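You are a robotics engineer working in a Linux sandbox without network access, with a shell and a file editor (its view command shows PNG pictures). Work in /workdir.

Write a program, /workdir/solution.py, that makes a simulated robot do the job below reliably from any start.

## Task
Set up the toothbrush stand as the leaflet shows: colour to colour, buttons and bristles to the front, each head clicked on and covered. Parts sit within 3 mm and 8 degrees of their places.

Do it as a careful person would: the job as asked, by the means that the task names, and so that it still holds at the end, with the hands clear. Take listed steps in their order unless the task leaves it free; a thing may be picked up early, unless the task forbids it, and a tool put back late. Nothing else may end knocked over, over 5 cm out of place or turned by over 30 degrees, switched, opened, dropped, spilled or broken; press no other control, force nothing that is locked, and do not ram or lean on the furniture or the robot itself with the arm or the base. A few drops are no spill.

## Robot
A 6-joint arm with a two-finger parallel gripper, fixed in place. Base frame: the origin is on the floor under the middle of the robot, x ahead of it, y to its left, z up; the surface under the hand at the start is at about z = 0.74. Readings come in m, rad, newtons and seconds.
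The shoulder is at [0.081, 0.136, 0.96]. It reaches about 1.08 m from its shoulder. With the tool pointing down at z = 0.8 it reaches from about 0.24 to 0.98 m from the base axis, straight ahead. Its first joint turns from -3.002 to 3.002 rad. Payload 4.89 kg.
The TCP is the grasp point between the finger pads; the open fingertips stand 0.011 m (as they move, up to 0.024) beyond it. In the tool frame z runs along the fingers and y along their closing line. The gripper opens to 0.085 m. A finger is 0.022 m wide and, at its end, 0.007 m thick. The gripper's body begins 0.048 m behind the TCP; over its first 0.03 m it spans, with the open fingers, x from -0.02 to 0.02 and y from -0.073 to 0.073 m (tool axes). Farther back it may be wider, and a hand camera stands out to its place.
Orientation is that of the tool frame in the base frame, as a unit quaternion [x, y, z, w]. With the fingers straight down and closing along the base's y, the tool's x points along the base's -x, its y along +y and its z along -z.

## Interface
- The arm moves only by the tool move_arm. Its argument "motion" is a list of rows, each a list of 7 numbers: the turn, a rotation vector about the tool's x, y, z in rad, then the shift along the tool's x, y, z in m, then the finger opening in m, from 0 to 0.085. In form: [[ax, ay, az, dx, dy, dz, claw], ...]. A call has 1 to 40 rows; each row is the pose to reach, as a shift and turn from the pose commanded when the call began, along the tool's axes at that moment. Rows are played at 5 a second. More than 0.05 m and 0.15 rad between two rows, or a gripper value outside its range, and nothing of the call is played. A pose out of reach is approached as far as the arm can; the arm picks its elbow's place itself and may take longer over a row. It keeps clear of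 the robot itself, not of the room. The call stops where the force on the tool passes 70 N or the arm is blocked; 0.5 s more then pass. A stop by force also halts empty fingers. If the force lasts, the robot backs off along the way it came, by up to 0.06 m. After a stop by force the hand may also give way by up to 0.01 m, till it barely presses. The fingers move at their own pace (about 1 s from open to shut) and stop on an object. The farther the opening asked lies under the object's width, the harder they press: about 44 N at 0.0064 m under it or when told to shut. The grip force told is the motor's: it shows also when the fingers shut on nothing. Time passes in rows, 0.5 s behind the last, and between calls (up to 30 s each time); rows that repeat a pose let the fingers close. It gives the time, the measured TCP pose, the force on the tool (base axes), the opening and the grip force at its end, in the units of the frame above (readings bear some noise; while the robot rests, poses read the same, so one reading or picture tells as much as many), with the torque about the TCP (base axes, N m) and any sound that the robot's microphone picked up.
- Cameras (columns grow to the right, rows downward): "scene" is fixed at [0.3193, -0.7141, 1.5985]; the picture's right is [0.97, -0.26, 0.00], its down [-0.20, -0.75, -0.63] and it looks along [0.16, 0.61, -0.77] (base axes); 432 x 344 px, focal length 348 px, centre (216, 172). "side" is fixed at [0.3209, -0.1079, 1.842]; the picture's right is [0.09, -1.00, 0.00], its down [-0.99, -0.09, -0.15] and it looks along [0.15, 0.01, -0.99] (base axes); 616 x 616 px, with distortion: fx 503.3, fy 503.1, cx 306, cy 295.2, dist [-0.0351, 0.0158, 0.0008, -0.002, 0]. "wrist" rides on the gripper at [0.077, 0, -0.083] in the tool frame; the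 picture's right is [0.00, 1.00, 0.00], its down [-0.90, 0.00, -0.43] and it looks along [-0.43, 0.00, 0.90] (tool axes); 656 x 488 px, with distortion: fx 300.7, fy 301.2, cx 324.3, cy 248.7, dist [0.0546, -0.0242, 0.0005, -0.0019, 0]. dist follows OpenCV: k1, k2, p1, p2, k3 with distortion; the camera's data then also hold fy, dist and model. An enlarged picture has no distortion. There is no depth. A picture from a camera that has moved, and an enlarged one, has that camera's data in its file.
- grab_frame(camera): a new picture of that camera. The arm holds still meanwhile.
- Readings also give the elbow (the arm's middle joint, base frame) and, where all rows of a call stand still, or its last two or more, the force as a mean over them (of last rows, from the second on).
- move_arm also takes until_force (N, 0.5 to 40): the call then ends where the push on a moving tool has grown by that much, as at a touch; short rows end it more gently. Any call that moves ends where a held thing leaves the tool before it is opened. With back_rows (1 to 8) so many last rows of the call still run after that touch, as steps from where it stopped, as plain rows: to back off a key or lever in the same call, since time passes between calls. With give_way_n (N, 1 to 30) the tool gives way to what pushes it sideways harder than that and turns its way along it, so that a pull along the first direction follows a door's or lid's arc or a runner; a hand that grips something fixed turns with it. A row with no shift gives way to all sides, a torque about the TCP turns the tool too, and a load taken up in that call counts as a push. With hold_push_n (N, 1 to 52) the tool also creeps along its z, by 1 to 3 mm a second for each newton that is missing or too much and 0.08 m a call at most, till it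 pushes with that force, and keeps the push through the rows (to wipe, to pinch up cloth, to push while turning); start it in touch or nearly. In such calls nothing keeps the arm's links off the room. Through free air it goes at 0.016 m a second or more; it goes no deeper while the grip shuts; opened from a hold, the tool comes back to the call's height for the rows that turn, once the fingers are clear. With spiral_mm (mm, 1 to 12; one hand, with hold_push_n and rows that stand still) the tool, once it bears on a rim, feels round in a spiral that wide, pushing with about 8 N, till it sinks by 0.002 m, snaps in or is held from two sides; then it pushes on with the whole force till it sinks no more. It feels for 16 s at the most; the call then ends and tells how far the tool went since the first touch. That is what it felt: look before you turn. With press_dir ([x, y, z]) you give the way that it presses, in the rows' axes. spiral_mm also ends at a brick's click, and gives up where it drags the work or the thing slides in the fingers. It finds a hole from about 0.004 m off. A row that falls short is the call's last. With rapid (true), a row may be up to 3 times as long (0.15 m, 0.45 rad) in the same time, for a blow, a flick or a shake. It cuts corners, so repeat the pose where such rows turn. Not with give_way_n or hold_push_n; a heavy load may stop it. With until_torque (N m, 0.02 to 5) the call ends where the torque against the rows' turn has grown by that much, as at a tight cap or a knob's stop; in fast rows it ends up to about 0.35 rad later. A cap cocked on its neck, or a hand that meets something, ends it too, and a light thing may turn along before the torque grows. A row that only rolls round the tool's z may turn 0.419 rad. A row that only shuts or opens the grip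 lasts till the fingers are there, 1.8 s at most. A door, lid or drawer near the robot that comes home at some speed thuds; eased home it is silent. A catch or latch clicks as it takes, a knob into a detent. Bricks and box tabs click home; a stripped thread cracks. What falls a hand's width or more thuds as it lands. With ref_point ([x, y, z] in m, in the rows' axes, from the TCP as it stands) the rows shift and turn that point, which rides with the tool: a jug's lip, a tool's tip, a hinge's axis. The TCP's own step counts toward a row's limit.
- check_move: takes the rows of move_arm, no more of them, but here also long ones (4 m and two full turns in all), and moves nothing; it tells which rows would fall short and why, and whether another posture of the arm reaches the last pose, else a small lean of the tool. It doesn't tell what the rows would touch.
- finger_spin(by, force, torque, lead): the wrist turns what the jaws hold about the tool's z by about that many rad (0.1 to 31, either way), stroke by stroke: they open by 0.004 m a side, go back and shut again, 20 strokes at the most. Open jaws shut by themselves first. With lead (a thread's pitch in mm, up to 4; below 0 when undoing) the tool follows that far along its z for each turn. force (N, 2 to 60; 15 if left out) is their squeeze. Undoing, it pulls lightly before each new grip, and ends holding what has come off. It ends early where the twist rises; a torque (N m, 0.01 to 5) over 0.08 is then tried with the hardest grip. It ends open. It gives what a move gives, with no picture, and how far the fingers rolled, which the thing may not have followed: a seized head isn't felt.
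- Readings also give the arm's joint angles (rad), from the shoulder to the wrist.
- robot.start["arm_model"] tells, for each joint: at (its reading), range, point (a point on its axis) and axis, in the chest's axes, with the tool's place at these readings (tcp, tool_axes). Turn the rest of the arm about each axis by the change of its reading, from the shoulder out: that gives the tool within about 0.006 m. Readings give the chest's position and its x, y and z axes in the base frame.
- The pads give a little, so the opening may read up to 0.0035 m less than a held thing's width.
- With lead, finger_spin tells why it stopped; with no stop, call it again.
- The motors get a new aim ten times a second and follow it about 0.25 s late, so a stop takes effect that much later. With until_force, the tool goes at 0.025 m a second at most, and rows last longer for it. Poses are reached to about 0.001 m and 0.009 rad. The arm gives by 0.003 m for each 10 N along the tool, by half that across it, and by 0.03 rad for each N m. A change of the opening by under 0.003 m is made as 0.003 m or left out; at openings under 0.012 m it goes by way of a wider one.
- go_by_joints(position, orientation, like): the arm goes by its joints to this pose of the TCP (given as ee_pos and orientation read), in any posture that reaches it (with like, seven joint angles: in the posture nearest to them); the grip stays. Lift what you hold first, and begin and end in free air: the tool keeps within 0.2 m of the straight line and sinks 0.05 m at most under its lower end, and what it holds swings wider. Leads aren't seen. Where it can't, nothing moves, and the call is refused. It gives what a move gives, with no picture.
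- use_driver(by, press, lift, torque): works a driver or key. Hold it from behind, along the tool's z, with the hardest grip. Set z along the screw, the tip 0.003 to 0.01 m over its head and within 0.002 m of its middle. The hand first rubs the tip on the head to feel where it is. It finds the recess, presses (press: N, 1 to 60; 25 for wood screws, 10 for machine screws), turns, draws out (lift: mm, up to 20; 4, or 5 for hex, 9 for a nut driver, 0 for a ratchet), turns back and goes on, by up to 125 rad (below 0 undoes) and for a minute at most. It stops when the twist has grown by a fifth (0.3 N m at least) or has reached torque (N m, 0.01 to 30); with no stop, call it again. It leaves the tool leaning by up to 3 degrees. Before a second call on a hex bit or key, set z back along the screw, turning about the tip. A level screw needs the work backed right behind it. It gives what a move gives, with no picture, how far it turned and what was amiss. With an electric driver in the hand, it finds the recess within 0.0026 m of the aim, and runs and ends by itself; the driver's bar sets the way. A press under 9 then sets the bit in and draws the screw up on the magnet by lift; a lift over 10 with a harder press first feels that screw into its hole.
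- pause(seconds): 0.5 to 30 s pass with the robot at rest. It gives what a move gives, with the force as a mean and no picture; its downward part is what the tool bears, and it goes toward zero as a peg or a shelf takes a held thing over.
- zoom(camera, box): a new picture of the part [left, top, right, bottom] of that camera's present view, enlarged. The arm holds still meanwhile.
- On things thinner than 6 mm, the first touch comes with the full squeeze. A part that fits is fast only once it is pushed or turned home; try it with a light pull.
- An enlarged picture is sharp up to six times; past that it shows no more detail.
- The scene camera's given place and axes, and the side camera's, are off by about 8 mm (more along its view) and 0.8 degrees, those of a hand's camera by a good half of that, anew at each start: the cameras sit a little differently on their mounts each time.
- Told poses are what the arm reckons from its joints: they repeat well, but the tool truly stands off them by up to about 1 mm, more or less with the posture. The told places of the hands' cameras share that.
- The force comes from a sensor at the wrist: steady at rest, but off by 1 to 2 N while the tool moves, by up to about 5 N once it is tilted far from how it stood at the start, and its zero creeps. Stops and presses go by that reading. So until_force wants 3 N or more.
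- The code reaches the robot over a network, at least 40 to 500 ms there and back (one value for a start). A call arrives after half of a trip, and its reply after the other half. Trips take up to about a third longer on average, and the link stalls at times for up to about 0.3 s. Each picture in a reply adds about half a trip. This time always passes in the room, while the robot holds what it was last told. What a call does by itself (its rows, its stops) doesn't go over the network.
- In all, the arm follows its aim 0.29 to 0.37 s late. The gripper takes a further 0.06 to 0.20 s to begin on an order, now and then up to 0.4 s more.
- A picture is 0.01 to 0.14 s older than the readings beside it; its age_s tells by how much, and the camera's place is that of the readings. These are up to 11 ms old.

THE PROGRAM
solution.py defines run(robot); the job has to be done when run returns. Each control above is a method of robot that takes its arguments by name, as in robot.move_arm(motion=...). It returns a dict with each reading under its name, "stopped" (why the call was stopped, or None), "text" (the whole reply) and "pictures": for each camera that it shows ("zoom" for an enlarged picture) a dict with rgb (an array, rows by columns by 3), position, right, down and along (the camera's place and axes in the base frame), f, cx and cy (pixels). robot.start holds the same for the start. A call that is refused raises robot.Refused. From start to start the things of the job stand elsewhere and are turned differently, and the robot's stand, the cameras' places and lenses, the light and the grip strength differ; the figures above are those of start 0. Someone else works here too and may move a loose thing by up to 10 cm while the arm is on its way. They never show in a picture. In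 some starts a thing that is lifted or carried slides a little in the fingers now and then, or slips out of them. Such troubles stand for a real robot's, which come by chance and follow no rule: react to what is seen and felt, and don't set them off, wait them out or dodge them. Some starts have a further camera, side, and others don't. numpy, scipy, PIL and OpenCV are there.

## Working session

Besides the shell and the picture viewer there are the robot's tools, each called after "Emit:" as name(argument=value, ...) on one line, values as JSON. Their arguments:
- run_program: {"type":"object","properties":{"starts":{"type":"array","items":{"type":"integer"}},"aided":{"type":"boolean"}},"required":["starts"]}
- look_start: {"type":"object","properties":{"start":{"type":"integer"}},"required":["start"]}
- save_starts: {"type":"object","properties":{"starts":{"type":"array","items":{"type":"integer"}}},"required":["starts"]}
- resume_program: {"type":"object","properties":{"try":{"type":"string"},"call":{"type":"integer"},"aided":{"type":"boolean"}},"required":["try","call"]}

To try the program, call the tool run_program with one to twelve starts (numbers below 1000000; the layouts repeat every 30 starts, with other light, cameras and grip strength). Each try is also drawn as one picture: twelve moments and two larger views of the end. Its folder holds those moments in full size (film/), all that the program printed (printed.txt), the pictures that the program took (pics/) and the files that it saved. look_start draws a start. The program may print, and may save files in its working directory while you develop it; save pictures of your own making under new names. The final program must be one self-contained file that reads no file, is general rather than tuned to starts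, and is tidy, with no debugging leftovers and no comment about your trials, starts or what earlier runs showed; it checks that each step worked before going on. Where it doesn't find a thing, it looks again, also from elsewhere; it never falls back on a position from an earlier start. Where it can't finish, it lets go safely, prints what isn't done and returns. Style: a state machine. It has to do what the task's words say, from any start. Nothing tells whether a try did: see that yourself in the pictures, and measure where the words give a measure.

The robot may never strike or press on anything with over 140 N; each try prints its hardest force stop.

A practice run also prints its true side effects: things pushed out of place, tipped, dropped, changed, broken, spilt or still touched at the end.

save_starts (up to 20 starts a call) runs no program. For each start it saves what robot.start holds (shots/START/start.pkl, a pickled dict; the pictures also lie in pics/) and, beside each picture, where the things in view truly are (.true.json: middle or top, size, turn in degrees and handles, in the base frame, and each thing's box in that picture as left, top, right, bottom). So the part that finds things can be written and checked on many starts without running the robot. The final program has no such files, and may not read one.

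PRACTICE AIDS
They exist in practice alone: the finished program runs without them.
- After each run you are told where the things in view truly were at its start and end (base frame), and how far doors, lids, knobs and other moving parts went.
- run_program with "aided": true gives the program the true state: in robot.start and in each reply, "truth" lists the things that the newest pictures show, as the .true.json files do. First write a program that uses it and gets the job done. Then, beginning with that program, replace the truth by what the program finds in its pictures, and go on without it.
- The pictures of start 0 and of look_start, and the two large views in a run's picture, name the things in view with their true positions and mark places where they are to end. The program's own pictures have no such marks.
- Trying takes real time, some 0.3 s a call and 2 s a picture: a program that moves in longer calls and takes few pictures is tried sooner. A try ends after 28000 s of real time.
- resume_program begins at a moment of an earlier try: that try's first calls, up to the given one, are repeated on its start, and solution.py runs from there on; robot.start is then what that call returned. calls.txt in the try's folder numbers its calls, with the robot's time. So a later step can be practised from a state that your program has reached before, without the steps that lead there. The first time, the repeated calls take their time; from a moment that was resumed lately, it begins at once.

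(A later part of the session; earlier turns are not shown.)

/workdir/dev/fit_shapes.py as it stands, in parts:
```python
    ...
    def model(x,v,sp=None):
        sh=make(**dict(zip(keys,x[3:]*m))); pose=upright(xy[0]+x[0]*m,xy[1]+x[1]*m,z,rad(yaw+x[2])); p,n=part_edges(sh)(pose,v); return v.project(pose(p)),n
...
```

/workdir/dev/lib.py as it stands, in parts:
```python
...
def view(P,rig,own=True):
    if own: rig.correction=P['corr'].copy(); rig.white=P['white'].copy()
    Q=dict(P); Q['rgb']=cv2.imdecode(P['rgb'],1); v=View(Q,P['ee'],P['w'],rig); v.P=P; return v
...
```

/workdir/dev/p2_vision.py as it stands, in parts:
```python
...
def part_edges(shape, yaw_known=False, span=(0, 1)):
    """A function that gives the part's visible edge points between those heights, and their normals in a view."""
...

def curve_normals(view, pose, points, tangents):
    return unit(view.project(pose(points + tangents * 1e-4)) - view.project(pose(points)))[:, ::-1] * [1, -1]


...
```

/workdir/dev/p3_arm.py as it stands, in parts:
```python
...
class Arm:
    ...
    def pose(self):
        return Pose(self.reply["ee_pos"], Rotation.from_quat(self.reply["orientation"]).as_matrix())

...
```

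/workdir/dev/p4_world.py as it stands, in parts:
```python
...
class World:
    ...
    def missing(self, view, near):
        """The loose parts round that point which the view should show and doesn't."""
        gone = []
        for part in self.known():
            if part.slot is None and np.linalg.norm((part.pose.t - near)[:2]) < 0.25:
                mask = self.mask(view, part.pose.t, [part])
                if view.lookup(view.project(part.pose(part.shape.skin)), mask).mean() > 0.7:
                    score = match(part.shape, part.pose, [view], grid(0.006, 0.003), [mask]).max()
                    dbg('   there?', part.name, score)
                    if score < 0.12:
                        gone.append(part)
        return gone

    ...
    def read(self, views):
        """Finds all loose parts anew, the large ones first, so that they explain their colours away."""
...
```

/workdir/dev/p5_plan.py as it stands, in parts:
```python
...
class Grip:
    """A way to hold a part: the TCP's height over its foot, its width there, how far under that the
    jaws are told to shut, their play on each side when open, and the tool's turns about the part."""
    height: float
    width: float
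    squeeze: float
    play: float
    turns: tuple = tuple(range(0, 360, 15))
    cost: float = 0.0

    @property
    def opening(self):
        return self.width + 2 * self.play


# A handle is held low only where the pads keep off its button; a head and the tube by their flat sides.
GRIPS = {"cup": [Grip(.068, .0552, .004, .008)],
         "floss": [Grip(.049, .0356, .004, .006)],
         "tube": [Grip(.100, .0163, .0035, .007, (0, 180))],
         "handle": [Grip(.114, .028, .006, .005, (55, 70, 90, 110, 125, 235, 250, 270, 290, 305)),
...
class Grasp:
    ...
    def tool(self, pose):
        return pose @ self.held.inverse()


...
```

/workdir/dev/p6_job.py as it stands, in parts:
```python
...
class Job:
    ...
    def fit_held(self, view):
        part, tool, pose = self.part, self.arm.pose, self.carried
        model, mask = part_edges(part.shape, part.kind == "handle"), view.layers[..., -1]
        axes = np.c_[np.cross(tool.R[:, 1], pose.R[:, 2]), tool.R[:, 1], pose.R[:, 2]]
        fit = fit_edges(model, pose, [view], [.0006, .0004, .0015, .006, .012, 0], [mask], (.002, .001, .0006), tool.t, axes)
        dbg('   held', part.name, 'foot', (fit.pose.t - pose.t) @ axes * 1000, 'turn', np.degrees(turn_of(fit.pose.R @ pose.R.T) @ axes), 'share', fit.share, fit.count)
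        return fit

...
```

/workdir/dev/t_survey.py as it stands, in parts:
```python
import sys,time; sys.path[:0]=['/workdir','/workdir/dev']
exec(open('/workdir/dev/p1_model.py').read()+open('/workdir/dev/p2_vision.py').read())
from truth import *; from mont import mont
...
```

```bash
cd /workdir && cat dev/harness.py dev/build.py dev/lib.py dev/ov.py dev/cache.py dev/mkcache.py dev/truth.py; ls runs; cat runs/015_start14/dbg.txt | head -150
```

```text
# ---- debug harness
import pickle as _pk, time as _time, traceback as _tb
_LOG=[]; _T0=_time.time(); _JOB=[None]
_vinit=View.__init__
def _vi(self,picture,position,opening,rig):
    _vinit(self,picture,position,opening,rig)
    P=dict(picture); P['rgb']=cv2.imencode('.png',P['rgb'])[1]; j=_JOB[0]
    import sys as _s
    f=_s._getframe(2); tag=[]
    while f and len(tag)<3 and f.f_code.co_name not in('run','_run'): tag.append(f.f_code.co_name); f=f.f_back
    ps=lambda p:None if p is None else (p.t.copy(),p.R.copy())
    P.update(ee=list(position),w=opening,tag='<'.join(tag),corr=rig.correction.copy(),white=np.array(rig.white),call=j.arm.robot._n,
      part=j.part and j.world.parts.index(j.part),held=ps(j.plan.held) if j.holding else None,stand=ps(j.world.stand),leaflet=ps(j.world.leaflet),poses=[ps(p.pose) for p in j.world.parts],slots=[p.slot and j.world.slots.index(p.slot) for p in j.world.parts])
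    self.index=len(_LOG); _LOG.append(P)
View.__init__=_vi
_jinit=Job.__init__
def _ji(self,robot):
    _JOB[0]=self; _jinit(self,robot)
Job.__init__=_ji
_run=run
def run(robot):
    np.set_printoptions(suppress=True,precision=4,linewidth=200)
    try: _run(robot)
    except Exception: print(_tb.format_exc()[-700:]); dbg(_tb.format_exc())
    st={k:v for k,v in robot.start.items()}
    _pk.dump((st,_LOG),open('log.pkl','wb'))
    print('pictures',len(_LOG),'real %.0f s'%(_time.time()-_T0))
_DBG=open('dbg.txt','w',buffering=1)
def dbg(*a):
    print('[%d]'%_JOB[0].arm.robot._n,*[('%.4f'%x if isinstance(x,float) else x) for x in a],file=_DBG)
import sys,glob
s=''.join(open(f).read() for f in sorted(glob.glob('/workdir/dev/p[0-9]_*.py')))
if len(sys.argv)>1:
    s+=open('/workdir/dev/harness.py').read()
    for f in sys.argv[2:]: s+='\n'+open(f).read()
else:
    import re
    s=''.join(l for l in s.splitlines(True) if not l.lstrip().startswith('dbg('))
open('/workdir/solution.py','w').write(s); compile(s,'solution.py','exec')
import sys,time,glob; sys.path[:0]=['/workdir','/workdir/dev']
exec(compile(''.join(open(f).read() for f in sorted(glob.glob('/workdir/dev/p[0-9]_*.py'))),'all','exec'))
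from truth import *; from mont import mont
np.set_printoptions(suppress=True,linewidth=200,precision=3)
def dbg(*a): print(*a)
PAL=np.array([(255,0,0),(255,255,0),(0,200,0),(0,0,255),(0,255,255),(255,0,255),(255,128,0),(255,255,255),(70,50,30)],np.float32)
def show(v): return np.clip(v.layers[...,:9]@PAL,0,255).astype(np.uint8)[...,::-1].copy()
def raw(P): return cv2.imdecode(P['rgb'],1)[...,::-1].copy()
def load(run):
    st,L=pickle.load(open(glob.glob(f'/workdir/runs/{run}*/log.pkl')[0] if '/' not in run else run,'rb')); return st,L
def view(P,rig,own=True):
    if own: rig.correction=P['corr'].copy(); rig.white=P['white'].copy()
    Q=dict(P); Q['rgb']=cv2.imdecode(P['rgb'],1); v=View(Q,P['ee'],P['w'],rig); v.P=P; return v
def ps(x): return None if x is None else Pose(*x)
def truth_of(p,T):
    key={'handle':p.colour+' toothbrush h','head':p.colour+' brush','cover':'cover'}.get(p.kind,p.kind)
    return np.array([t['centre'][:2]+[t['yaw']] for t in T if key in t['name']]).reshape(-1,3)
def draw(im,v,pts,col=(0,0,255),s=1):
    for u in v.project(pts): cv2.circle(im,tuple(int(x) for x in np.rint((u+.5)*s*16-8)),8,col,-1,cv2.LINE_AA,4)
from lib import *
import types
def setup(st,P):
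    job=Job(types.SimpleNamespace(start=st)); w=job.world; v=view(P,job.arm.rig); w.stand=ps(P['stand']); w.leaflet=ps(P['leaflet'])
    for p,x,s in zip(w.parts,P['poses'],P['slots']):
        p.pose=ps(x); p.yaw_known=True
        if s is not None: p.slot=w.slots[s]; p.slot.part=p
    job.part=None if P['part'] is None else w.parts[P['part']]
    return job,v
def drawfit(im,v,fit):
    for _,p,uv,n,tol in fit.edges:
        e=((v.project(fit.pose(p))-uv)*n).sum(1)/tol
        for u,k in zip(v.project(fit.pose(p)),e): cv2.circle(im,tuple(int(x) for x in np.rint(u*16)),14,(0,255,0) if abs(k)<1.5 else (0,0,255),-1,cv2.LINE_AA,4)
def overlay(st,P):
    job,v=setup(st,P); im=raw(P); p=job.part
    if p is not None and P['f']>330:
        if P['held'] is not None:
            job.plan=Grasp(GRIPS[p.kind][0],ps(P['held'])); job.arm.reply=dict(ee_pos=v.tool.t,orientation=Rotation.from_matrix(v.tool.R).as_quat()); f=job.fit_held(v)
        else:
            if 'inspect' in P['tag']: p.yaw_known=False
            f=job.world.locate(p,v,.008)
        pts,_=part_edges(p.shape)(f.pose,v); draw(im,v,f.pose(pts),(255,0,0)); drawfit(im,v,f)
    cv2.putText(im,'%d %s'%(P['call'],P['tag'][:24]),(4,18),0,.6,(0,0,0),2); return im
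if __name__=='__main__':
    ims=[]
    for a in sys.argv[3:]:
        run,calls=a.split(':'); st,L=load(run); ims+=[overlay(st,min(L,key=lambda P:abs(P['call']-int(c)))) for c in calls.split(',')]
    mont(ims,'/tmp/m.png',int(sys.argv[1]),float(sys.argv[2]))
_CACHE={(581, 0.418): {'corr': [-0.0011914826210225919, -0.0015173722440147924, 0.006203484268486051, -0.00399752979625819, -0.0020207629550833875, 0.0046666136676978085], 'white': [0.01652568817138672, -0.053502769470214845], 'stand': ([0.6695934379752536, 0.002501100822543439, 0.7401922858087525], [[-0.054744799794441676, 0.9985003790161857, 0.0], [-0.9985003790161857, -0.054744799794441676, 0.0], [0.0, 0.0, 1.0]]), 'leaflet': ([0.996, -0.044, 0.7401922858087525], [[-0.03489949670250091, 0.9993908270190958, 0.0], [-0.9993908270190958, -0.03489949670250091, 0.0], [0.0, 0.0, 1.0]]), 'poses': [([0.6152542264732132, 0.2696707309523224, 0.7401922858087525], [[1.0, -0.0, 0.0], [0.0, 1.0, 0.0], [0.0, 0.0, 1.0]]), ([0.8147446001001064, 0.2019231642637018, 0.7401922858087525], [[1.0, -0.0, 0.0], [0.0, 1.0, 0.0], [0.0, 0.0, 1.0]]), ([0.7561293280899055, 0.33778503664411974, 0.7401922858087525], [[1.0, -0.0, 0.0], [0.0, 1.0, 0.0], [0.0, 0.0, 1.0]]), ([0.5586152388010945, 0.10171990123956166, 0.7401922858087525], [[1.0, -0.0, 0.0], [0.0, 1.0, 0.0], [0.0, 0.0, 1.0]]), ([0.6980919092009565, -0.2572554828099408, 0.7401922858087525], [[1.0, -0.0, 0.0], [0.0, 1.0, 0.0], [0.0, 0.0, 1.0]]), ([0.9052895596321832, -0.020455174374342508, 0.7401922858087525], [[1.0, -0.0, 0.0], [0.0, 1.0, 0.0], [0.0, 0.0, 1.0]]), ([0.81970926050008, 0.0022488169446078948, 0.7401922858087525], [[0.9396926207859084, -0.3420201433256687, 0.0], [0.3420201433256687, 0.9396926207859084, 0.0], [0.0, 0.0, 1.0]]), ([0.824523984567389, -0.441161335073227, 0.7401922858087525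], [[1.0, -0.0, 0.0], [0.0, 1.0, 0.0], [0.0, 0.0, 1.0]]), ([0.6820940026208729, -0.18453812872028377, 0.7401922858087525], [[1.0, -0.0, 0.0], [0.0, 1.0, 0.0], [0.0, 0.0, 1.0]]), ([0.5636335845454632, -0.19661021510534435, 0.7401922858087525], [[1.0, -0.0, 0.0], [0.0, 1.0, 0.0], [0.0, 0.0, 1.0]]), ([0.6221623528890122, -0.40873538737423426, 0.7401922858087525], [[1.0, -0.0, 0.0], [0.0, 1.0, 0.0], [0.0, 0.0, 1.0]]), ([1.122739741613386, 0.5489351625370288, 0.7401922858087525], [[1.0, -0.0, 0.0], [0.0, 1.0, 0.0], [0.0, 0.0, 1.0]]), ([0.7899498474283506, -0.2885075854064124, 0.7501922858087525], [[1.0, -0.0, 0.0], [0.0, 1.0, 0.0], [0.0, 0.0, 1.0]]), ([0.783272662769198, -0.20085132028968644, 0.7501922858087525], [[1.0, -0.0, 0.0], [0.0, 1.0, 0.0], [0.0, 0.0, 1.0]]), ([0.7932704716266555, -0.3327845731289959, 0.7501922858087525], [[1.0, -0.0, 0.0], [0.0, 1.0, 0.0], [0.0, 0.0, 1.0]]), ([0.7870430625473415, -0.24487190736151468, 0.7501922858087525], [[1.0, -0.0, 0.0], [0.0, 1.0, 0.0], [0.0, 0.0, 1.0]])]}, (437, 0.517): {'corr': [0.0007840873275648876, 0.0002038684879119067, -0.010002968476682835, -0.005123975519718186, -0.0037263175527406443, 0.006366326730009143], 'white': [0.044332447052001955, -0.011804075241088868], 'stand': ([0.7275339922110534, -0.13779410291318553, 0.7395838875155032], [[0.0026090040161124376, 0.9999965965432301, 0.0], [-0.9999965965432301, 0.0026090040161124376, 0.0], [0.0, 0.0, 1.0]]), 'leaflet': ([0.848, 0.027999999999999997, 0.7395838875155032], [[-0.03489949670250091, 0.9993908270190958, 0.0], [-0.9993908270190958, -0.03489949670250091, 0.0], [0.0, 0.0, 1.0]]), 'poses': [([0.5516823418218361, -0.016802300247389847, 0.7395838875155032], [[1.0, -0.0, 0.0], [0.0, 1.0, 0.0], [0.0, 0.0, 1.0]]), ([0.7009967944575015, 0.044903961464322614, 0.7395838875155032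], [[1.0, -0.0, 0.0], [0.0, 1.0, 0.0], [0.0, 0.0, 1.0]]), ([0.756050005964074, 0.21917527952367127, 0.7395838875155032], [[1.0, -0.0, 0.0], [0.0, 1.0, 0.0], [0.0, 0.0, 1.0]]), ([0.6028865233198599, 0.006302253288512092, 0.7395838875155032], [[1.0, -0.0, 0.0], [0.0, 1.0, 0.0], [0.0, 0.0, 1.0]]), ([0.7773144866455816, 0.05499846210281357, 0.7395838875155032], [[1.0, -0.0, 0.0], [0.0, 1.0, 0.0], [0.0, 0.0, 1.0]]), ([0.5918808925807321, -0.09394458167505584, 0.7395838875155032], [[1.0, -0.0, 0.0], [0.0, 1.0, 0.0], [0.0, 0.0, 1.0]]), ([0.6714803076400886, 0.111919044498306, 0.7395838875155032], [[-0.7660444431189779, -0.6427876096865395, 0.0], [0.6427876096865395, -0.7660444431189779, 0.0], [0.0, 0.0, 1.0]]), ([0.6603313050809406, -0.3641994826729313, 0.7395838875155032], [[1.0, -0.0, 0.0], [0.0, 1.0, 0.0], [0.0, 0.0, 1.0]]), ([0.697100179701067, -0.4975551451914978, 0.7395838875155032], [[1.0, -0.0, 0.0], [0.0, 1.0, 0.0], [0.0, 0.0, 1.0]]), ([0.5445046680454267, -0.27769580343844524, 0.7395838875155032], [[1.0, -0.0, 0.0], [0.0, 1.0, 0.0], [0.0, 0.0, 1.0]]), ([0.6448125904727119, -0.4340654060106141, 0.7395838875155032], [[1.0, -0.0, 0.0], [0.0, 1.0, 0.0], [0.0, 0.0, 1.0]]), ([0.5960639663289091, -0.36196684051086964, 0.7395838875155032], [[1.0, -0.0, 0.0], [0.0, 1.0, 0.0], [0.0, 0.0, 1.0]]), ([0.7910125380666695, -0.4353311729515334, 0.7495838875155032], [[1.0, -0.0, 0.0], [0.0, 1.0, 0.0], [0.0, 0.0, 1.0]]), ([0.7839303493523626, -0.34771890428419133, 0.7495838875155032], [[1.0, -0.0, 0.0], [0.0, 1.0, 0.0], [0.0, 0.0, 1.0]]), ([0.7944498626815831, -0.47846504205226, 0.7495838875155032], [[1.0, -0.0, 0.0], [0.0, 1.0, 0.0], [0.0, 0.0, 1.0]]), ([0.7885466808396424, -0.3916348382235773, 0.7495838875155032], [[1.0, -0.0, 0.0], [0.0, 1.0, 0.0], [0.0, 0.0, 1.0]])]}, (435, 0.489):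 {'corr': [-0.001591929833564253, 0.001216588932385787, 0.005205554712830682, -0.001662948366128586, -0.0006645980374969837, -0.003166018664692432], 'white': [0.093975248336792, -0.08319112777709961], 'stand': ([0.5545400931630309, 0.04414951123947273, 0.7401480661667262], [[0.9794732817463722, -0.20157403192125703, 0.0], [0.20157403192125703, 0.9794732817463722, 0.0], [0.0, 0.0, 1.0]]), 'leaflet': ([0.7699999999999999, -0.009999999999999998, 0.7401480661667262], [[0.24192189559966779, 0.9702957262759966, 0.0], [-0.9702957262759966, 0.24192189559966776, 0.0], [0.0, 0.0, 1.0]]), 'poses': [([0.43178419520484346, 0.34207449285595504, 0.7401480661667262], [[1.0, -0.0, 0.0], [0.0, 1.0, 0.0], [0.0, 0.0, 1.0]]), ([0.47219644539695266, 0.19830298069380892, 0.7401480661667262], [[1.0, -0.0, 0.0], [0.0, 1.0, 0.0], [0.0, 0.0, 1.0]]), ([0.37851589525041035, 0.3963319202443872, 0.7401480661667262], [[1.0, -0.0, 0.0], [0.0, 1.0, 0.0], [0.0, 0.0, 1.0]]), ([0.4984390467848444, 0.2601514534786735, 0.7401480661667262], [[1.0, -0.0, 0.0], [0.0, 1.0, 0.0], [0.0, 0.0, 1.0]]), ([0.6732370055798839, -0.1097887595964721, 0.7401480661667262], [[1.0, -0.0, 0.0], [0.0, 1.0, 0.0], [0.0, 0.0, 1.0]]), ([0.5643966544602185, 0.26037014502155015, 0.7401480661667262], [[1.0, -0.0, 0.0], [0.0, 1.0, 0.0], [0.0, 0.0, 1.0]]), ([0.5359282899041536, 0.37826707500399637, 0.7401480661667262], [[-0.9396926207859083, -0.3420201433256689, 0.0], [0.3420201433256689, -0.9396926207859083, 0.0], [0.0, 0.0, 1.0]]), ([0.46062658560021963, -0.4131649286447534, 0.7401480661667262], [[1.0, -0.0, 0.0], [0.0, 1.0, 0.0], [0.0, 0.0, 1.0]]), ([0.4865741057032986, -0.26156421143325975, 0.7401480661667262], [[1.0, -0.0, 0.0], [0.0, 1.0, 0.0], [0.0, 0.0, 1.0]]), ([0.4228805908571398, -0.1941487085291681, 0.7401480661667262], [[1.0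, -0.0, 0.0], [0.0, 1.0, 0.0], [0.0, 0.0, 1.0]]), ([0.3483423936519054, -0.19426063090732928, 0.7401480661667262], [[1.0, -0.0, 0.0], [0.0, 1.0, 0.0], [0.0, 0.0, 1.0]]), ([0.378843324584939, -0.10741126328610211, 0.7401480661667262], [[1.0, -0.0, 0.0], [0.0, 1.0, 0.0], [0.0, 0.0, 1.0]]), ([0.5860514617679004, -0.27545185648795517, 0.7501480661667262], [[1.0, -0.0, 0.0], [0.0, 1.0, 0.0], [0.0, 0.0, 1.0]]), ([0.597010530680513, -0.18737010275847243, 0.7501480661667262], [[1.0, -0.0, 0.0], [0.0, 1.0, 0.0], [0.0, 0.0, 1.0]]), ([0.5800867549025343, -0.318392394375287, 0.7501480661667262], [[1.0, -0.0, 0.0], [0.0, 1.0, 0.0], [0.0, 0.0, 1.0]]), ([0.5918970191281291, -0.2313137110923413, 0.7501480661667262], [[1.0, -0.0, 0.0], [0.0, 1.0, 0.0], [0.0, 0.0, 1.0]])]}, (561, 0.564): {'corr': [-0.0033993615662974218, -0.000490804729084256, 0.005209845484602197, 0.00503116268230743, 0.0018275440452750807, -1.0523803744227355e-05], 'white': [0.06002062797546387, -0.06794998168945313], 'stand': ([0.5868001707852314, -0.12084635523443732, 0.7402045502268642], [[0.09335747927163215, 0.9956326536750624, 0.0], [-0.9956326536750624, 0.09335747927163215, 0.0], [0.0, 0.0, 1.0]]), 'leaflet': ([0.71, -0.086, 0.7402045502268642], [[0.06975647374412533, 0.9975640502598242, 0.0], [-0.9975640502598242, 0.06975647374412534, 0.0], [0.0, 0.0, 1.0]]), 'poses': [([0.4324007548658001, 0.02732106024233906, 0.7402045502268642], [[1.0, -0.0, 0.0], [0.0, 1.0, 0.0], [0.0, 0.0, 1.0]]), ([0.633519827410379, 0.12986334423940205, 0.7402045502268642], [[1.0, -0.0, 0.0], [0.0, 1.0, 0.0], [0.0, 0.0, 1.0]]), ([0.584590284539255, 0.09606033109239479, 0.7402045502268642], [[1.0, -0.0, 0.0], [0.0, 1.0, 0.0], [0.0, 0.0, 1.0]]), ([0.42268827183449786, 0.11636902359334154, 0.7402045502268642], [[1.0, -0.0, 0.0], [0.0, 1.0, 0.0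], [0.0, 0.0, 1.0]]), ([0.5348028288452032, -0.5171190686375879, 0.7402045502268642], [[1.0, -0.0, 0.0], [0.0, 1.0, 0.0], [0.0, 0.0, 1.0]]), ([0.7623782664069267, 0.26487695801165073, 0.7402045502268642], [[1.0, -0.0, 0.0], [0.0, 1.0, 0.0], [0.0, 0.0, 1.0]]), ([0.47488542490667984, 0.2163860029806402, 0.7402045502268642], [[0.5000000000000001, -0.8660254037844386, 0.0], [0.8660254037844386, 0.5000000000000001, 0.0], [0.0, 0.0, 1.0]]), ([0.3878587977457103, -0.3918661508523676, 0.7402045502268642], [[1.0, -0.0, 0.0], [0.0, 1.0, 0.0], [0.0, 0.0, 1.0]]), ([0.5671809673769275, -0.4352674604282579, 0.7402045502268642], [[1.0, -0.0, 0.0], [0.0, 1.0, 0.0], [0.0, 0.0, 1.0]]), ([0.5318495273020033, -0.37509522529700634, 0.7402045502268642], [[1.0, -0.0, 0.0], [0.0, 1.0, 0.0], [0.0, 0.0, 1.0]]), ([0.47408698844220243, -0.35718602699442914, 0.7402045502268642], [[1.0, -0.0, 0.0], [0.0, 1.0, 0.0], [0.0, 0.0, 1.0]]), ([0.4031945773000747, -0.27030216565615883, 0.7402045502268642], [[1.0, -0.0, 0.0], [0.0, 1.0, 0.0], [0.0, 0.0, 1.0]]), ([0.6274042348618438, -0.42980726979363565, 0.7502045502268642], [[1.0, -0.0, 0.0], [0.0, 1.0, 0.0], [0.0, 0.0, 1.0]]), ([0.6360990667016863, -0.342281652699635, 0.7502045502268642], [[1.0, -0.0, 0.0], [0.0, 1.0, 0.0], [0.0, 0.0, 1.0]]), ([0.6225523027737293, -0.4738938072154734, 0.7502045502268642], [[1.0, -0.0, 0.0], [0.0, 1.0, 0.0], [0.0, 0.0, 1.0]]), ([0.6324439492350649, -0.3864938187867779, 0.7502045502268642], [[1.0, -0.0, 0.0], [0.0, 1.0, 0.0], [0.0, 0.0, 1.0]])]}}
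def _restore(job):
    c=_CACHE[min(_CACHE,key=lambda k:abs(k[0]-job.arm.robot.start['pictures']['wrist']['rgb'].mean()*4)+1e4*abs(k[1]-job.arm.robot.start['ee_pos'][0]))]; w=job.world; job.arm.rig.correction=np.array(c['corr']); job.arm.rig.white=np.array(c['white'])
    w.stand=Pose(*c['stand']); w.leaflet=Pose(*c['leaflet'])
    for p,x in zip(w.parts,c['poses']): p.pose=Pose(*x)
from lib import *
import os
C=pickle.load(open('cache.pkl','rb')) if os.path.exists('cache.pkl') else {}
for run in sys.argv[1:]:
    st,L=load(run); rig=Rig(st)
    V=[view(P,rig) for P in L]; whole=[v for v in V if 'dist' in v.P and v.P['f']<400]; close=[v for v in V if v not in whole]
    w=World(); w.stand=ps(L[-1]['stand']); w.stand,mis=calibrate(rig,w.stand,close)
    rig.white=white_point(w.stand,close)+(-.06,.03)
    for v in V: v.refresh()
    w.read(whole); t=lambda p:(p.t.tolist(),p.R.tolist())
    C[int(st['pictures']['wrist']['rgb'].mean()*4),round(st['ee_pos'][0],3)]=dict(corr=rig.correction.tolist(),white=rig.white.tolist(),stand=t(w.stand),leaflet=t(w.leaflet),poses=[t(p.pose) for p in w.parts])
pickle.dump(C,open('cache.pkl','wb'))
open('cache.py','w').write('_CACHE='+repr(C)+'''
def _restore(job):
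    c=_CACHE[min(_CACHE,key=lambda k:abs(k[0]-job.arm.robot.start['pictures']['wrist']['rgb'].mean()*4)+1e4*abs(k[1]-job.arm.robot.start['ee_pos'][0]))]; w=job.world; job.arm.rig.correction=np.array(c['corr']); job.arm.rig.white=np.array(c['white'])
    w.stand=Pose(*c['stand']); w.leaflet=Pose(*c['leaflet'])
    for p,x in zip(w.parts,c['poses']): p.pose=Pose(*x)
''')
import json,glob,pickle,numpy as np
def truth(s):
    T={}
    for f in glob.glob(f'/workdir/shots/{s}/pics/*.true.json'):
        for t in json.load(open(f))['things']:
            T[(t['name'],tuple(t['centre']))]=t
    return [T[k] for k in sorted(T)]
002_start1
003_start0
004_start0
005_start19
006_start1
006_start10
006_start13
006_start14
006_start17
006_start2
006_start3
006_start5
006_start7
006_start9
007_start13
007_start14
007_start17
007_start3
008_start14
009_start14
010_start14
011_start14
012_start14
013_start14
014_start14
015_start14
015_start3
[1] == SURVEY None t 0.0000
[2]    play 11  [ 0.4525 -0.08    1.0803] F [-0.1, 0.0, -0.3] w 0.0852 g 0.0000  
[4]    play 9  [ 0.309  -0.3424  1.0787] F [-0.4, -0.3, 0.3] w 0.0852 g 0.1000  
[6]    play 8  [ 0.5207 -0.469   1.0787] F [-0.8, 0.2, 0.7] w 0.0852 g 0.0000  
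[8]    play 7  [ 0.6571 -0.2919  1.0808] F [-0.3, -0.1, 0.1] w 0.0852 g 0.0000  
[10]    play 8  [ 0.7185 -0.0503  1.0802] F [-0.9, -0.4, 0.3] w 0.0852 g 0.0000  
[12]    play 9  [0.6568 0.2388 1.0801] F [-0.5, -0.8, 0.8] w 0.0852 g 0.0000  
[14]    play 8  [0.3897 0.2447 1.0799] F [-0.1, -0.3, 0.0] w 0.0852 g 0.0000  
[15] == CALIBRATE None t 20.8000
[16]    play 16  [ 0.6042 -0.1165  0.9366] F [0.9, 0.4, 0.1] w 0.0852 g 0.0000  
[18]    play 9  [ 0.746  -0.1433  0.9718] F [-1.6, -0.1, 0.8] w 0.0852 g 0.2000  
[20]    play 13  [ 0.6963 -0.1882  0.9657] F [-0.2, -0.3, 0.7] w 0.0852 g 0.0000  
[23]    play 13  [ 0.7386 -0.1558  0.9719] F [-0.7, -0.6, -0.8] w 0.0852 g 0.1000  
[26]    play 20  [ 0.7248 -0.1133  0.9718] F [-0.4, -0.7, 0.5] w 0.0852 g 0.0000  
[27]    play 15  [ 0.7163 -0.0822  0.965 ] F [-0.3, -0.6, 0.1] w 0.0852 g 0.0000  
[30]    play 13  [ 0.7444 -0.1285  0.9724] F [-0.4, 0.1, 0.0] w 0.0852 g 0.2000  
[33]    play 20  [ 0.6569 -0.0805  0.953 ] F [-0.2, -0.6, 0.2] w 0.0852 g 0.1000  
[35]    play 12  [ 0.7046 -0.1457  0.9716] F [-1.0, -0.2, 0.9] w 0.0852 g 0.1000  
[36] calibrated 8 (array([ 0.7275, -0.1378,  0.7406]), np.float64(-89.78413277160075), 0.00015251235042241121) [ 0.0004  0.0009 -0.011  -0.0039 -0.0027  0.0052]
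[36] == CHOOSE None t 66.1000
[36] == APPROACH left cup t 66.1000
[36]    plan 0.0680 score 0.0120 az -30.0000 tilt 0.0000
[37]    play 10  [ 0.5916 -0.0939  0.939 ] F [-0.5, -0.3, 0.6] w 0.0712 g 0.1000  
[38]    there? red handle 0.7551
[38]    there? yellow handle 0.7894
[38]    there? blue handle 0.7297
[38]    there? cup 0.7114
[38]    there? tube 0.7579
[38]    there? cover 0.9230
[39]    locate cup moved [ 0.6764 -0.1607] at [ 0.5927 -0.0939] yaw 0.0 share 0.6238 189 colour 0.6512
[39] == GRASP left cup t 78.3000
[40]    play 5  [ 0.5924 -0.0941  0.8482] F [-0.4, -0.1, 0.3] w 0.0712 g 0.1000  
[41]    play 9 {'until_force': 5} [ 0.5935 -0.0941  0.8088] F [-1.1, -0.1, 0.2] w 0.0712 g 0.0000  
[42]    play 2  [ 0.5928 -0.0935  0.8079] F [-0.7, -0.6, 0.5] w 0.0712 g 0.0000  
[43]    play 2  [ 0.5925 -0.0936  0.809 ] F [-0.5, -0.4, 0.6] w 0.0712 g 0.0000  
[44]    play 2  [ 0.5921 -0.0944  0.8091] F [-0.5, 0.2, 0.0] w 0.0712 g 0.0000  
[45]    play 2  [ 0.5927 -0.0937  0.8081] F [0.0, -0.3, 0.4] w 0.0712 g 0.0000  
[46]    play 2  [ 0.5929 -0.0938  0.8084] F [-0.4, -0.2, 0.0] w 0.0552 g 19.2000  
[46] == CARRY left cup t 91.4000
[47]    play 3  [ 0.5931 -0.0939  0.823 ] F [-0.1, 0.0, -0.1] w 0.0552 g 19.1000  
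[48]    play 13  [ 0.7577 -0.0499  0.8587] F [-0.2, 0.0, 0.3] w 0.0552 g 18.6000  
[48] == AIM left cup t 96.5000
[49]    held cup foot [-1.592   0.1596  0.3502] turn [-0.0838  0.666   0.0028] share 0.6696 154
[49]    stand [0.0013 0.0204 0.    ] 0.9667 87
[49] == INSERT left cup t 96.5000
[50]    play 3  [ 0.7579 -0.05    0.8399] F [-0.2, 0.1, -0.1] w 0.0552 g 18.7000  
[51]    play 13 {'until_force': 4} [ 0.7576 -0.0502  0.8164] F [-0.2, -0.1, 0.6] w 0.0552 g 18.2000 stopped in row 13: the force on the tool changed by as much as was ask 
[51]    left 0.3342 stopped in row 13: the force on the tool changed by as much as was asked; the commanded pose now lies on the row's line, as far along as the tool got
[51] == RELEASE left cup t 101.7000
[52]    play 2  [ 0.7576 -0.0502  0.8164] F [-0.2, -0.1, 0.4] w 0.0712 g 0.0000  
[53]    play 5  [ 0.7575 -0.05    0.8865] F [0.0, -0.2, 0.2] w 0.0712 g 0.0000  
[53] == VERIFY left cup t 105.3000
[54]    locate cup moved [-0.1793  0.4187] at [ 0.757  -0.0493] yaw 15.2 share 0.8755 239 colour 0.4645
[54]    VERIFY left cup True [-0.178   0.4391  0.    ] -0.0000
[54] == CHOOSE left cup t 105.3000
[54] == APPROACH right cup t 105.3000
[54]    plan 0.0680 score 0.0119 az -45.0000 tilt 0.0000
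[55]    play 8  [0.7783 0.0548 0.9381] F [-0.7, -0.4, 0.0] w 0.0712 g 0.1000  
[56]    there? yellow handle 0.8638
[56]    there? blue handle 0.8482
[56]    there? cup 0.7501
[56]    there? tube 0.4462
[57]    locate cup moved [-1.9745 -0.5183] at [0.7756 0.0543] yaw 0.0 share 0.6700 203 colour 0.6418
[57] == GRASP right cup t 108.4000
[58]    play 5  [0.7751 0.0545 0.8486] F [-0.6, -0.1, 0.3] w 0.0712 g 0.1000  
[59]    play 9 {'until_force': 5} [0.7753 0.0544 0.8087] F [-0.3, -0.2, 0.4] w 0.0712 g 0.1000  
[60]    play 2  [0.7754 0.0544 0.8089] F [-0.4, -0.2, 0.9] w 0.0544 g 18.8000  
[60] == CARRY right cup t 116.3000
[61]    play 3  [0.7753 0.0543 0.8236] F [-0.5, -0.2, -0.9] w 0.0544 g 18.3000  
[62]    play 16  [ 0.7592 -0.2261  0.8594] F [-0.6, 0.1, 0.1] w 0.0544 g 17.9000  
[62] == AIM right cup t 122.0000
[63]    held cup foot [-0.8218  0.2     0.2044] turn [-0.0923  0.5137 -0.0002] share 0.6096 139
[63]    stand [ 0.5027 -0.2332  0.    ] 1.0000 55
[63] == INSERT right cup t 122.0000
[64]    play 3  [ 0.7587 -0.2258  0.8406] F [-0.1, 0.1, -0.3] w 0.0544 g 17.7000  
[65]    play 2  [ 0.7584 -0.2264  0.8405] F [0.1, 0.0, -0.1] w 0.0544 g 18.1000  
[66]    play 2  [ 0.7576 -0.2263  0.8412] F [-0.4, 0.0, -0.6] w 0.0544 g 18.3000  
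[67]    play 2  [ 0.7584 -0.2266  0.8411] F [-0.2, -0.7, -0.5] w 0.0544 g 18.5000  
[68]    play 13 {'until_force': 4} [ 0.758  -0.2259  0.8171] F [-0.2, -0.3, 1.1] w 0.0544 g 18.4000 stopped in row 13: the force on the tool changed by as much as was ask 
[68]    left 0.4027 stopped in row 13: the force on the tool changed by as much as was asked; the commanded pose now lies on the row's line, as far along as the tool got
[68] == RELEASE right cup t 131.1000
[69]    play 2  [ 0.7581 -0.2258  0.8171] F [-0.5, 0.0, 0.3] w 0.0712 g 0.0000  
[70]    play 5  [ 0.7579 -0.2258  0.8872] F [-0.7, 0.0, -0.3] w 0.0712 g 0.0000  
[70] == VERIFY right cup t 134.7000
[71]    locate cup moved [-0.013   0.2589] at [ 0.7584 -0.2257] yaw 15.2 share 0.6777 185 colour 0.4041
[71]    VERIFY right cup True [0.4896 0.0257 0.    ] -0.0000
[71] == CHOOSE right cup t 134.7000
[71] == APPROACH right floss t 134.7000
[71]    plan 0.0490 score 0.0078 az -45.0000 tilt 0.0000
[72]    play 6  [ 0.6602 -0.3637  0.8686] F [-0.7, 0.4, -0.2] w 0.0473 g 0.1000  
[73]    there? floss 0.7548
[73]    there? cover 0.9111
[73]    there? cover 0.9155
[74]    locate floss moved [ 0.6385 -0.2781] at [ 0.661  -0.3639] yaw 0.0 share 0.9350 115 colour 0.9371
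[74] == GRASP right floss t 138.6000
[75]    play 4  [ 0.6605 -0.3639  0.8185] F [-0.1, 0.1, 0.2] w 0.0473 g 0.1000  
[76]    play 7 {'until_force': 5} [ 0.661  -0.3639  0.7894] F [-0.3, -0.5, 0.6] w 0.0473 g 0.0000  
[77]    play 2  [ 0.6609 -0.364   0.7894] F [0.2, -0.2, -0.1] w 0.0473 g 0.2000  
[78]    play 2  [ 0.6609 -0.364   0.7895] F [-0.1, 0.1, 0.1] w 0.0355 g 18.7000  
[78] == CARRY right floss t 146.3000
[79]    play 3  [ 0.6608 -0.3641  0.8049] F [-0.8, -0.1, -0.8] w 0.0355 g 18.6000  
[80]    play 11  [ 0.758  -0.1625  0.8399] F [-0.4, -0.2, 0.3] w 0.0355 g 19.2000  
[80] == AIM right floss t 150.9000
[81]    held floss foot [ 0.5568  0.3451 -0.2555] turn [ 0.0531 -0.6203 -0.0007] share 0.9381 91
[81]    stand [ 0.2952 -0.0849  0.    ] 1.0000 97
[81] == INSERT right floss t 150.9000
[82]    play 3  [ 0.7576 -0.1636  0.822 ] F [0.0, -0.3, 0.2] w 0.0355 g 18.4000  
[83]    play 2  [ 0.7582 -0.1625  0.8218] F [-0.5, 0.0, 0.0] w 0.0355 g 18.9000  
[84]    play 2  [ 0.757  -0.1632  0.8216] F [-0.2, -0.2, -0.4] w 0.0355 g 19.3000  
[85]    play 2  [ 0.7574 -0.1622  0.8218] F [-0.4, -0.4, -0.3] w 0.0355 g 18.4000  
[86]    play 13 {'until_force': 4} [ 0.7578 -0.1627  0.7975] F [0.2, 0.2, 0.3] w 0.0355 g 18.9000 stopped in row 13: the force on the tool changed by as much as was ask 
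[86]    left -0.2585 stopped in row 13: the force on the tool changed by as much as was asked; the commanded pose now lies on the row's line, as far along as the tool got
[86] == RELEASE right floss t 160.3000
[87]    play 2  [ 0.7578 -0.1627  0.7975] F [-0.2, -0.4, 0.3] w 0.0475 g 0.2000  
[88]    play 4  [ 0.758  -0.1626  0.8566] F [-0.5, 0.1, -0.4] w 0.0475 g 0.0000  
[88] == VERIFY right floss t 163.4000
[89]    locate floss moved [-0.194   0.8883] at [ 0.7577 -0.1619] yaw -14.8 share 0.9425 82 colour 0.7241
[89]    VERIFY right floss True [0.1012 0.8034 0.    ] -0.0000
[89] == CHOOSE right floss t 163.4000
[89] == INSPECT left tube t 163.4000
[90]    play 15  [0.6091 0.1018 0.9453] F [0.2, -0.4, -0.5] w 0.0475 g 0.1000  
[91]    locate tube moved [-0.493  -1.4399] at [0.6698 0.1107] yaw -54.7 share 0.7568 140 colour 1.0144
[91] == APPROACH left tube t 167.8000
[91]    plan 0.1000 score 0.0119 az -54.6660 tilt 0.0000
[92]    play 12  [0.6694 0.1105 0.9457] F [-0.9, -0.1, -0.3] w 0.0307 g 0.1000  
[93]    there? red handle 0.6645
[93]    there? yellow handle 0.8306
[93]    there? green handle 0.7725
[93]    there? blue handle 0.8799
[93]    there? tube 0.6957
[94]    locate tube moved [ 0.0969 -0.0706] at [0.6699 0.1106] yaw -53.9 share 0.5217 72 colour 0.7754
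[94] == GRASP left tube t 172.1000
[95]    play 4  [0.6703 0.1115 0.8906] F [-0.7, 0.3, 0.8] w 0.0307 g 0.1000  
[96]    play 11 {'until_force': 5} [0.6702 0.1107 0.8404] F [-0.2, -0.1, 0.1] w 0.0307 g 0.1000  
[97]    play 2  [0.6702 0.1108 0.8405] F [-0.2, -0.1, 0.3] w 0.0307 g 0.0000  
[98]    play 2  [0.6691 0.1104 0.8406] F [-0.1, -0.4, 0.2] w 0.0307 g 0.0000  
[99]    play 2  [0.6704 0.1111 0.8405] F [0.0, -0.1, -0.2] w 0.0307 g 0.1000  
[100]    play 2  [0.67   0.1099 0.8407] F [0.0, -0.1, 0.2] w 0.0307 g 0.1000  
[101]    play 2  [0.67   0.1099 0.8406] F [0.2, 0.2, 0.4] w 0.0163 g 20.2000  
[101] == CARRY left tube t 185.6000
[102]    play 3  [0.67   0.1099 0.8557] F [-0.7, 0.0, -1.0] w 0.0163 g 19.9000  
[103]    play 15  [ 0.7571 -0.1133  0.8918] F [-0.2, 0.2, -0.6] w 0.0163 g 19.8000  
[103] == AIM left tube t 191.0000
[104]    held tube foot [ 1.3195 -0.6255 -1.6275] turn [ 0.0811 -0.6251 -0.0033] share 0.4032 50
[104] !! TROUBLE AIM the tube doesn't show in the fingers
[104] == RECOVER left tube t 191.0000
```

```bash
cd /workdir && python3 - <<'E'
import re
p='dev/p5_plan.py'; s=open(p).read()
s=s.replace('''    jaws are told to shut, their play on each side when open, and the tool's turns about the part."""''','''    jaws are told to shut, their play on each side when open, the tool's turns about the part, and
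    the share by which a soft part is flattened."""''')
s=s.replace("    cost: float = 0.0\n\n    @property\n    def opening","    cost: float = 0.0\n    give: float = 0.0\n\n    @property\n    def opening")
s=s.replace('Grip(.068, .0552, .004, .008)','Grip(.068, .0552, .004, .008, give=0.015)').replace('Grip(.100, .0163, .0035, .007, (0, 180))','Grip(.100, .0163, .0035, .007, (0, 180), give=0.105)')
open(p,'w').write(s)
p='dev/p6_job.py'; s=open(p).read()
s=s.replace('''        model, mask = part_edges(part.shape, part.kind == "handle"), view.layers[..., -1]
''','''        model = flattened(part_edges(part.shape, part.kind == "handle"), tool.R[:, 1] @ pose.R, self.plan.grip.give)
        mask = view.layers[..., -1]
''')
open(p,'w').write(s)
p='dev/p2_vision.py'; s=open(p).read()
s=s.replace('''def curve_normals(''','''def flattened(model, across, give):
    """The model of a part that is squeezed by that share along across."""
    def edges(pose, view):
        points, normals = model(pose, view)
        return points - give * np.outer(points @ across, across), normals
    return edges


def curve_normals(''')
open(p,'w').write(s)
p='dev/p4_world.py'; s=open(p).read()
s=s.replace("if score < 0.12:","if score < 0.06:")
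open(p,'w').write(s)
E
python3 dev/build.py debug
```

```text
(no output)
```

Emit:
run_program(starts=[14,3])

```text
start 14: the program ran to its end; ended at 645 s after 385 calls; force stops 0; side effects: none; picture: runs/016_start14/film.png
truly, at the start (base frame, m): toothbrush stand middle [0.727, -0.137, 0.754], turned -90.0 degrees; red toothbrush handle middle [0.551, -0.017, 0.818], turned -76.0 degrees; head cover middle [0.545, -0.278, 0.756], turned -106.0 degrees; yellow toothbrush handle middle [0.701, 0.045, 0.818], turned -102.0 degrees; head cover middle [0.597, -0.361, 0.756], turned 134.0 degrees; green toothbrush handle middle [0.755, 0.22, 0.818], turned -103.0 degrees; head cover middle [0.646, -0.433, 0.756], turned -63.0 degrees; blue toothbrush handle middle [0.603, 0.006, 0.818], turned -86.0 degrees; head cover middle [0.698, -0.496, 0.756], turned 153.0 degrees; rinse cup middle [0.775, 0.054, 0.779], turned -177.0 degrees; toothpaste tube middle [0.669, 0.111, 0.8], turned 126.0 degrees; floss pot middle [0.661, -0.363, 0.764], turned 6.0 degrees; rinse cup middle [0.592, -0.094, 0.779], turned 31.0 degrees; red brush head middle [0.792, -0.434, 0.786], turned -85.0 degrees; yellow brush head middle [0.785, -0.346, 0.786], turned -85.0 degrees; green brush head middle [0.796, -0.478, 0.786], turned -85.0 degrees
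truly, at the end (base frame, m): toothbrush stand middle [0.727, -0.137, 0.754], turned -90.0 degrees; red toothbrush handle middle [0.69, -0.054, 0.826], turned -90.0 degrees; head cover middle [0.691, -0.054, 0.941], turned -75.0 degrees; yellow toothbrush handle middle [0.691, -0.11, 0.826], turned -90.0 degrees; head cover middle [0.692, -0.109, 0.941], turned 135.0 degrees; green toothbrush handle middle [0.691, -0.165, 0.826], turned -90.0 degrees; head cover middle [0.692, -0.165, 0.941], turned -63.0 degrees; blue toothbrush handle middle [0.692, -0.222, 0.826], turned -89.0 degrees; head cover middle [0.693, -0.222, 0.941], turned 168.0 degrees; rinse cup middle [0.758, -0.225, 0.787], turned -177.0 degrees; toothpaste tube middle [0.757, -0.112, 0.808], turned 91.0 degrees; floss pot middle [0.757, -0.162, 0.772], turned -8.0 degrees; rinse cup middle [0.757, -0.049, 0.787], turned 46.0 degrees; red brush head middle [0.69, -0.054, 0.919], turned -89.0 degrees; yellow brush head middle [0.691, -0.11, 0.919], turned -89.0 degrees; green brush head middle [0.691, -0.165, 0.919], turned -88.0 degrees
The stand is set up.
pictures 92 real 591 s

start 3: the program ran to its end; ended at 736 s after 404 calls; force stops 0; side effects: none; picture: runs/016_start3/film.png
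truly, at the start (base frame, m): toothbrush stand middle [0.587, -0.121, 0.754], turned -85.0 degrees; red toothbrush handle middle [0.433, 0.028, 0.818], turned -80.0 degrees; head cover middle [0.403, -0.269, 0.756], turned 174.0 degrees; yellow toothbrush handle middle [0.635, 0.128, 0.818], turned -88.0 degrees; head cover middle [0.53, -0.374, 0.756], turned -74.0 degrees; green toothbrush handle middle [0.586, 0.095, 0.818], turned -29.0 degrees; head cover middle [0.566, -0.435, 0.756], turned -102.0 degrees; blue toothbrush handle middle [0.424, 0.116, 0.818], turned -78.0 degrees; head cover middle [0.475, -0.356, 0.756], turned -142.0 degrees; rinse cup middle [0.762, 0.262, 0.779], turned -115.0 degrees; toothpaste tube middle [0.476, 0.212, 0.8], turned -108.0 degrees; floss pot middle [0.387, -0.39, 0.764], turned 133.0 degrees; rinse cup middle [0.533, -0.514, 0.779], turned 51.0 degrees; red brush head middle [0.626, -0.43, 0.786], turned -96.0 degrees; yellow brush head middle [0.636, -0.343, 0.786], turned -96.0 degrees; green brush head middle [0.622, -0.474, 0.786], turned -96.0 degrees
truly, at the end (base frame, m): toothbrush stand middle [0.587, -0.121, 0.754], turned -85.0 degrees; red toothbrush handle middle [0.544, -0.041, 0.826], turned -86.0 degrees; head cover middle [0.545, -0.041, 0.941], turned -150.0 degrees; yellow toothbrush handle middle [0.548, -0.097, 0.826], turned -85.0 degrees; head cover middle [0.55, -0.096, 0.941], turned -69.0 degrees; green toothbrush handle middle [0.553, -0.152, 0.826], turned -85.0 degrees; head cover middle [0.559, -0.208, 0.941], turned -97.0 degrees; blue toothbrush handle middle [0.557, -0.208, 0.826], turned -85.0 degrees; head cover middle [0.554, -0.152, 0.942], turned -122.0 degrees; rinse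 cup middle [0.625, -0.206, 0.787], turned -169.0 degrees; toothpaste tube middle [0.615, -0.094, 0.808], turned 94.0 degrees; floss pot middle [0.62, -0.143, 0.772], turned 137.0 degrees; rinse cup middle [0.61, -0.031, 0.787], turned 86.0 degrees; red brush head middle [0.544, -0.041, 0.919], turned -83.0 degrees; yellow brush head middle [0.548, -0.097, 0.919], turned -84.0 degrees; green brush head middle [0.553, -0.152, 0.919], turned -83.0 degrees
The stand is set up.
pictures 92 real 623 s
```

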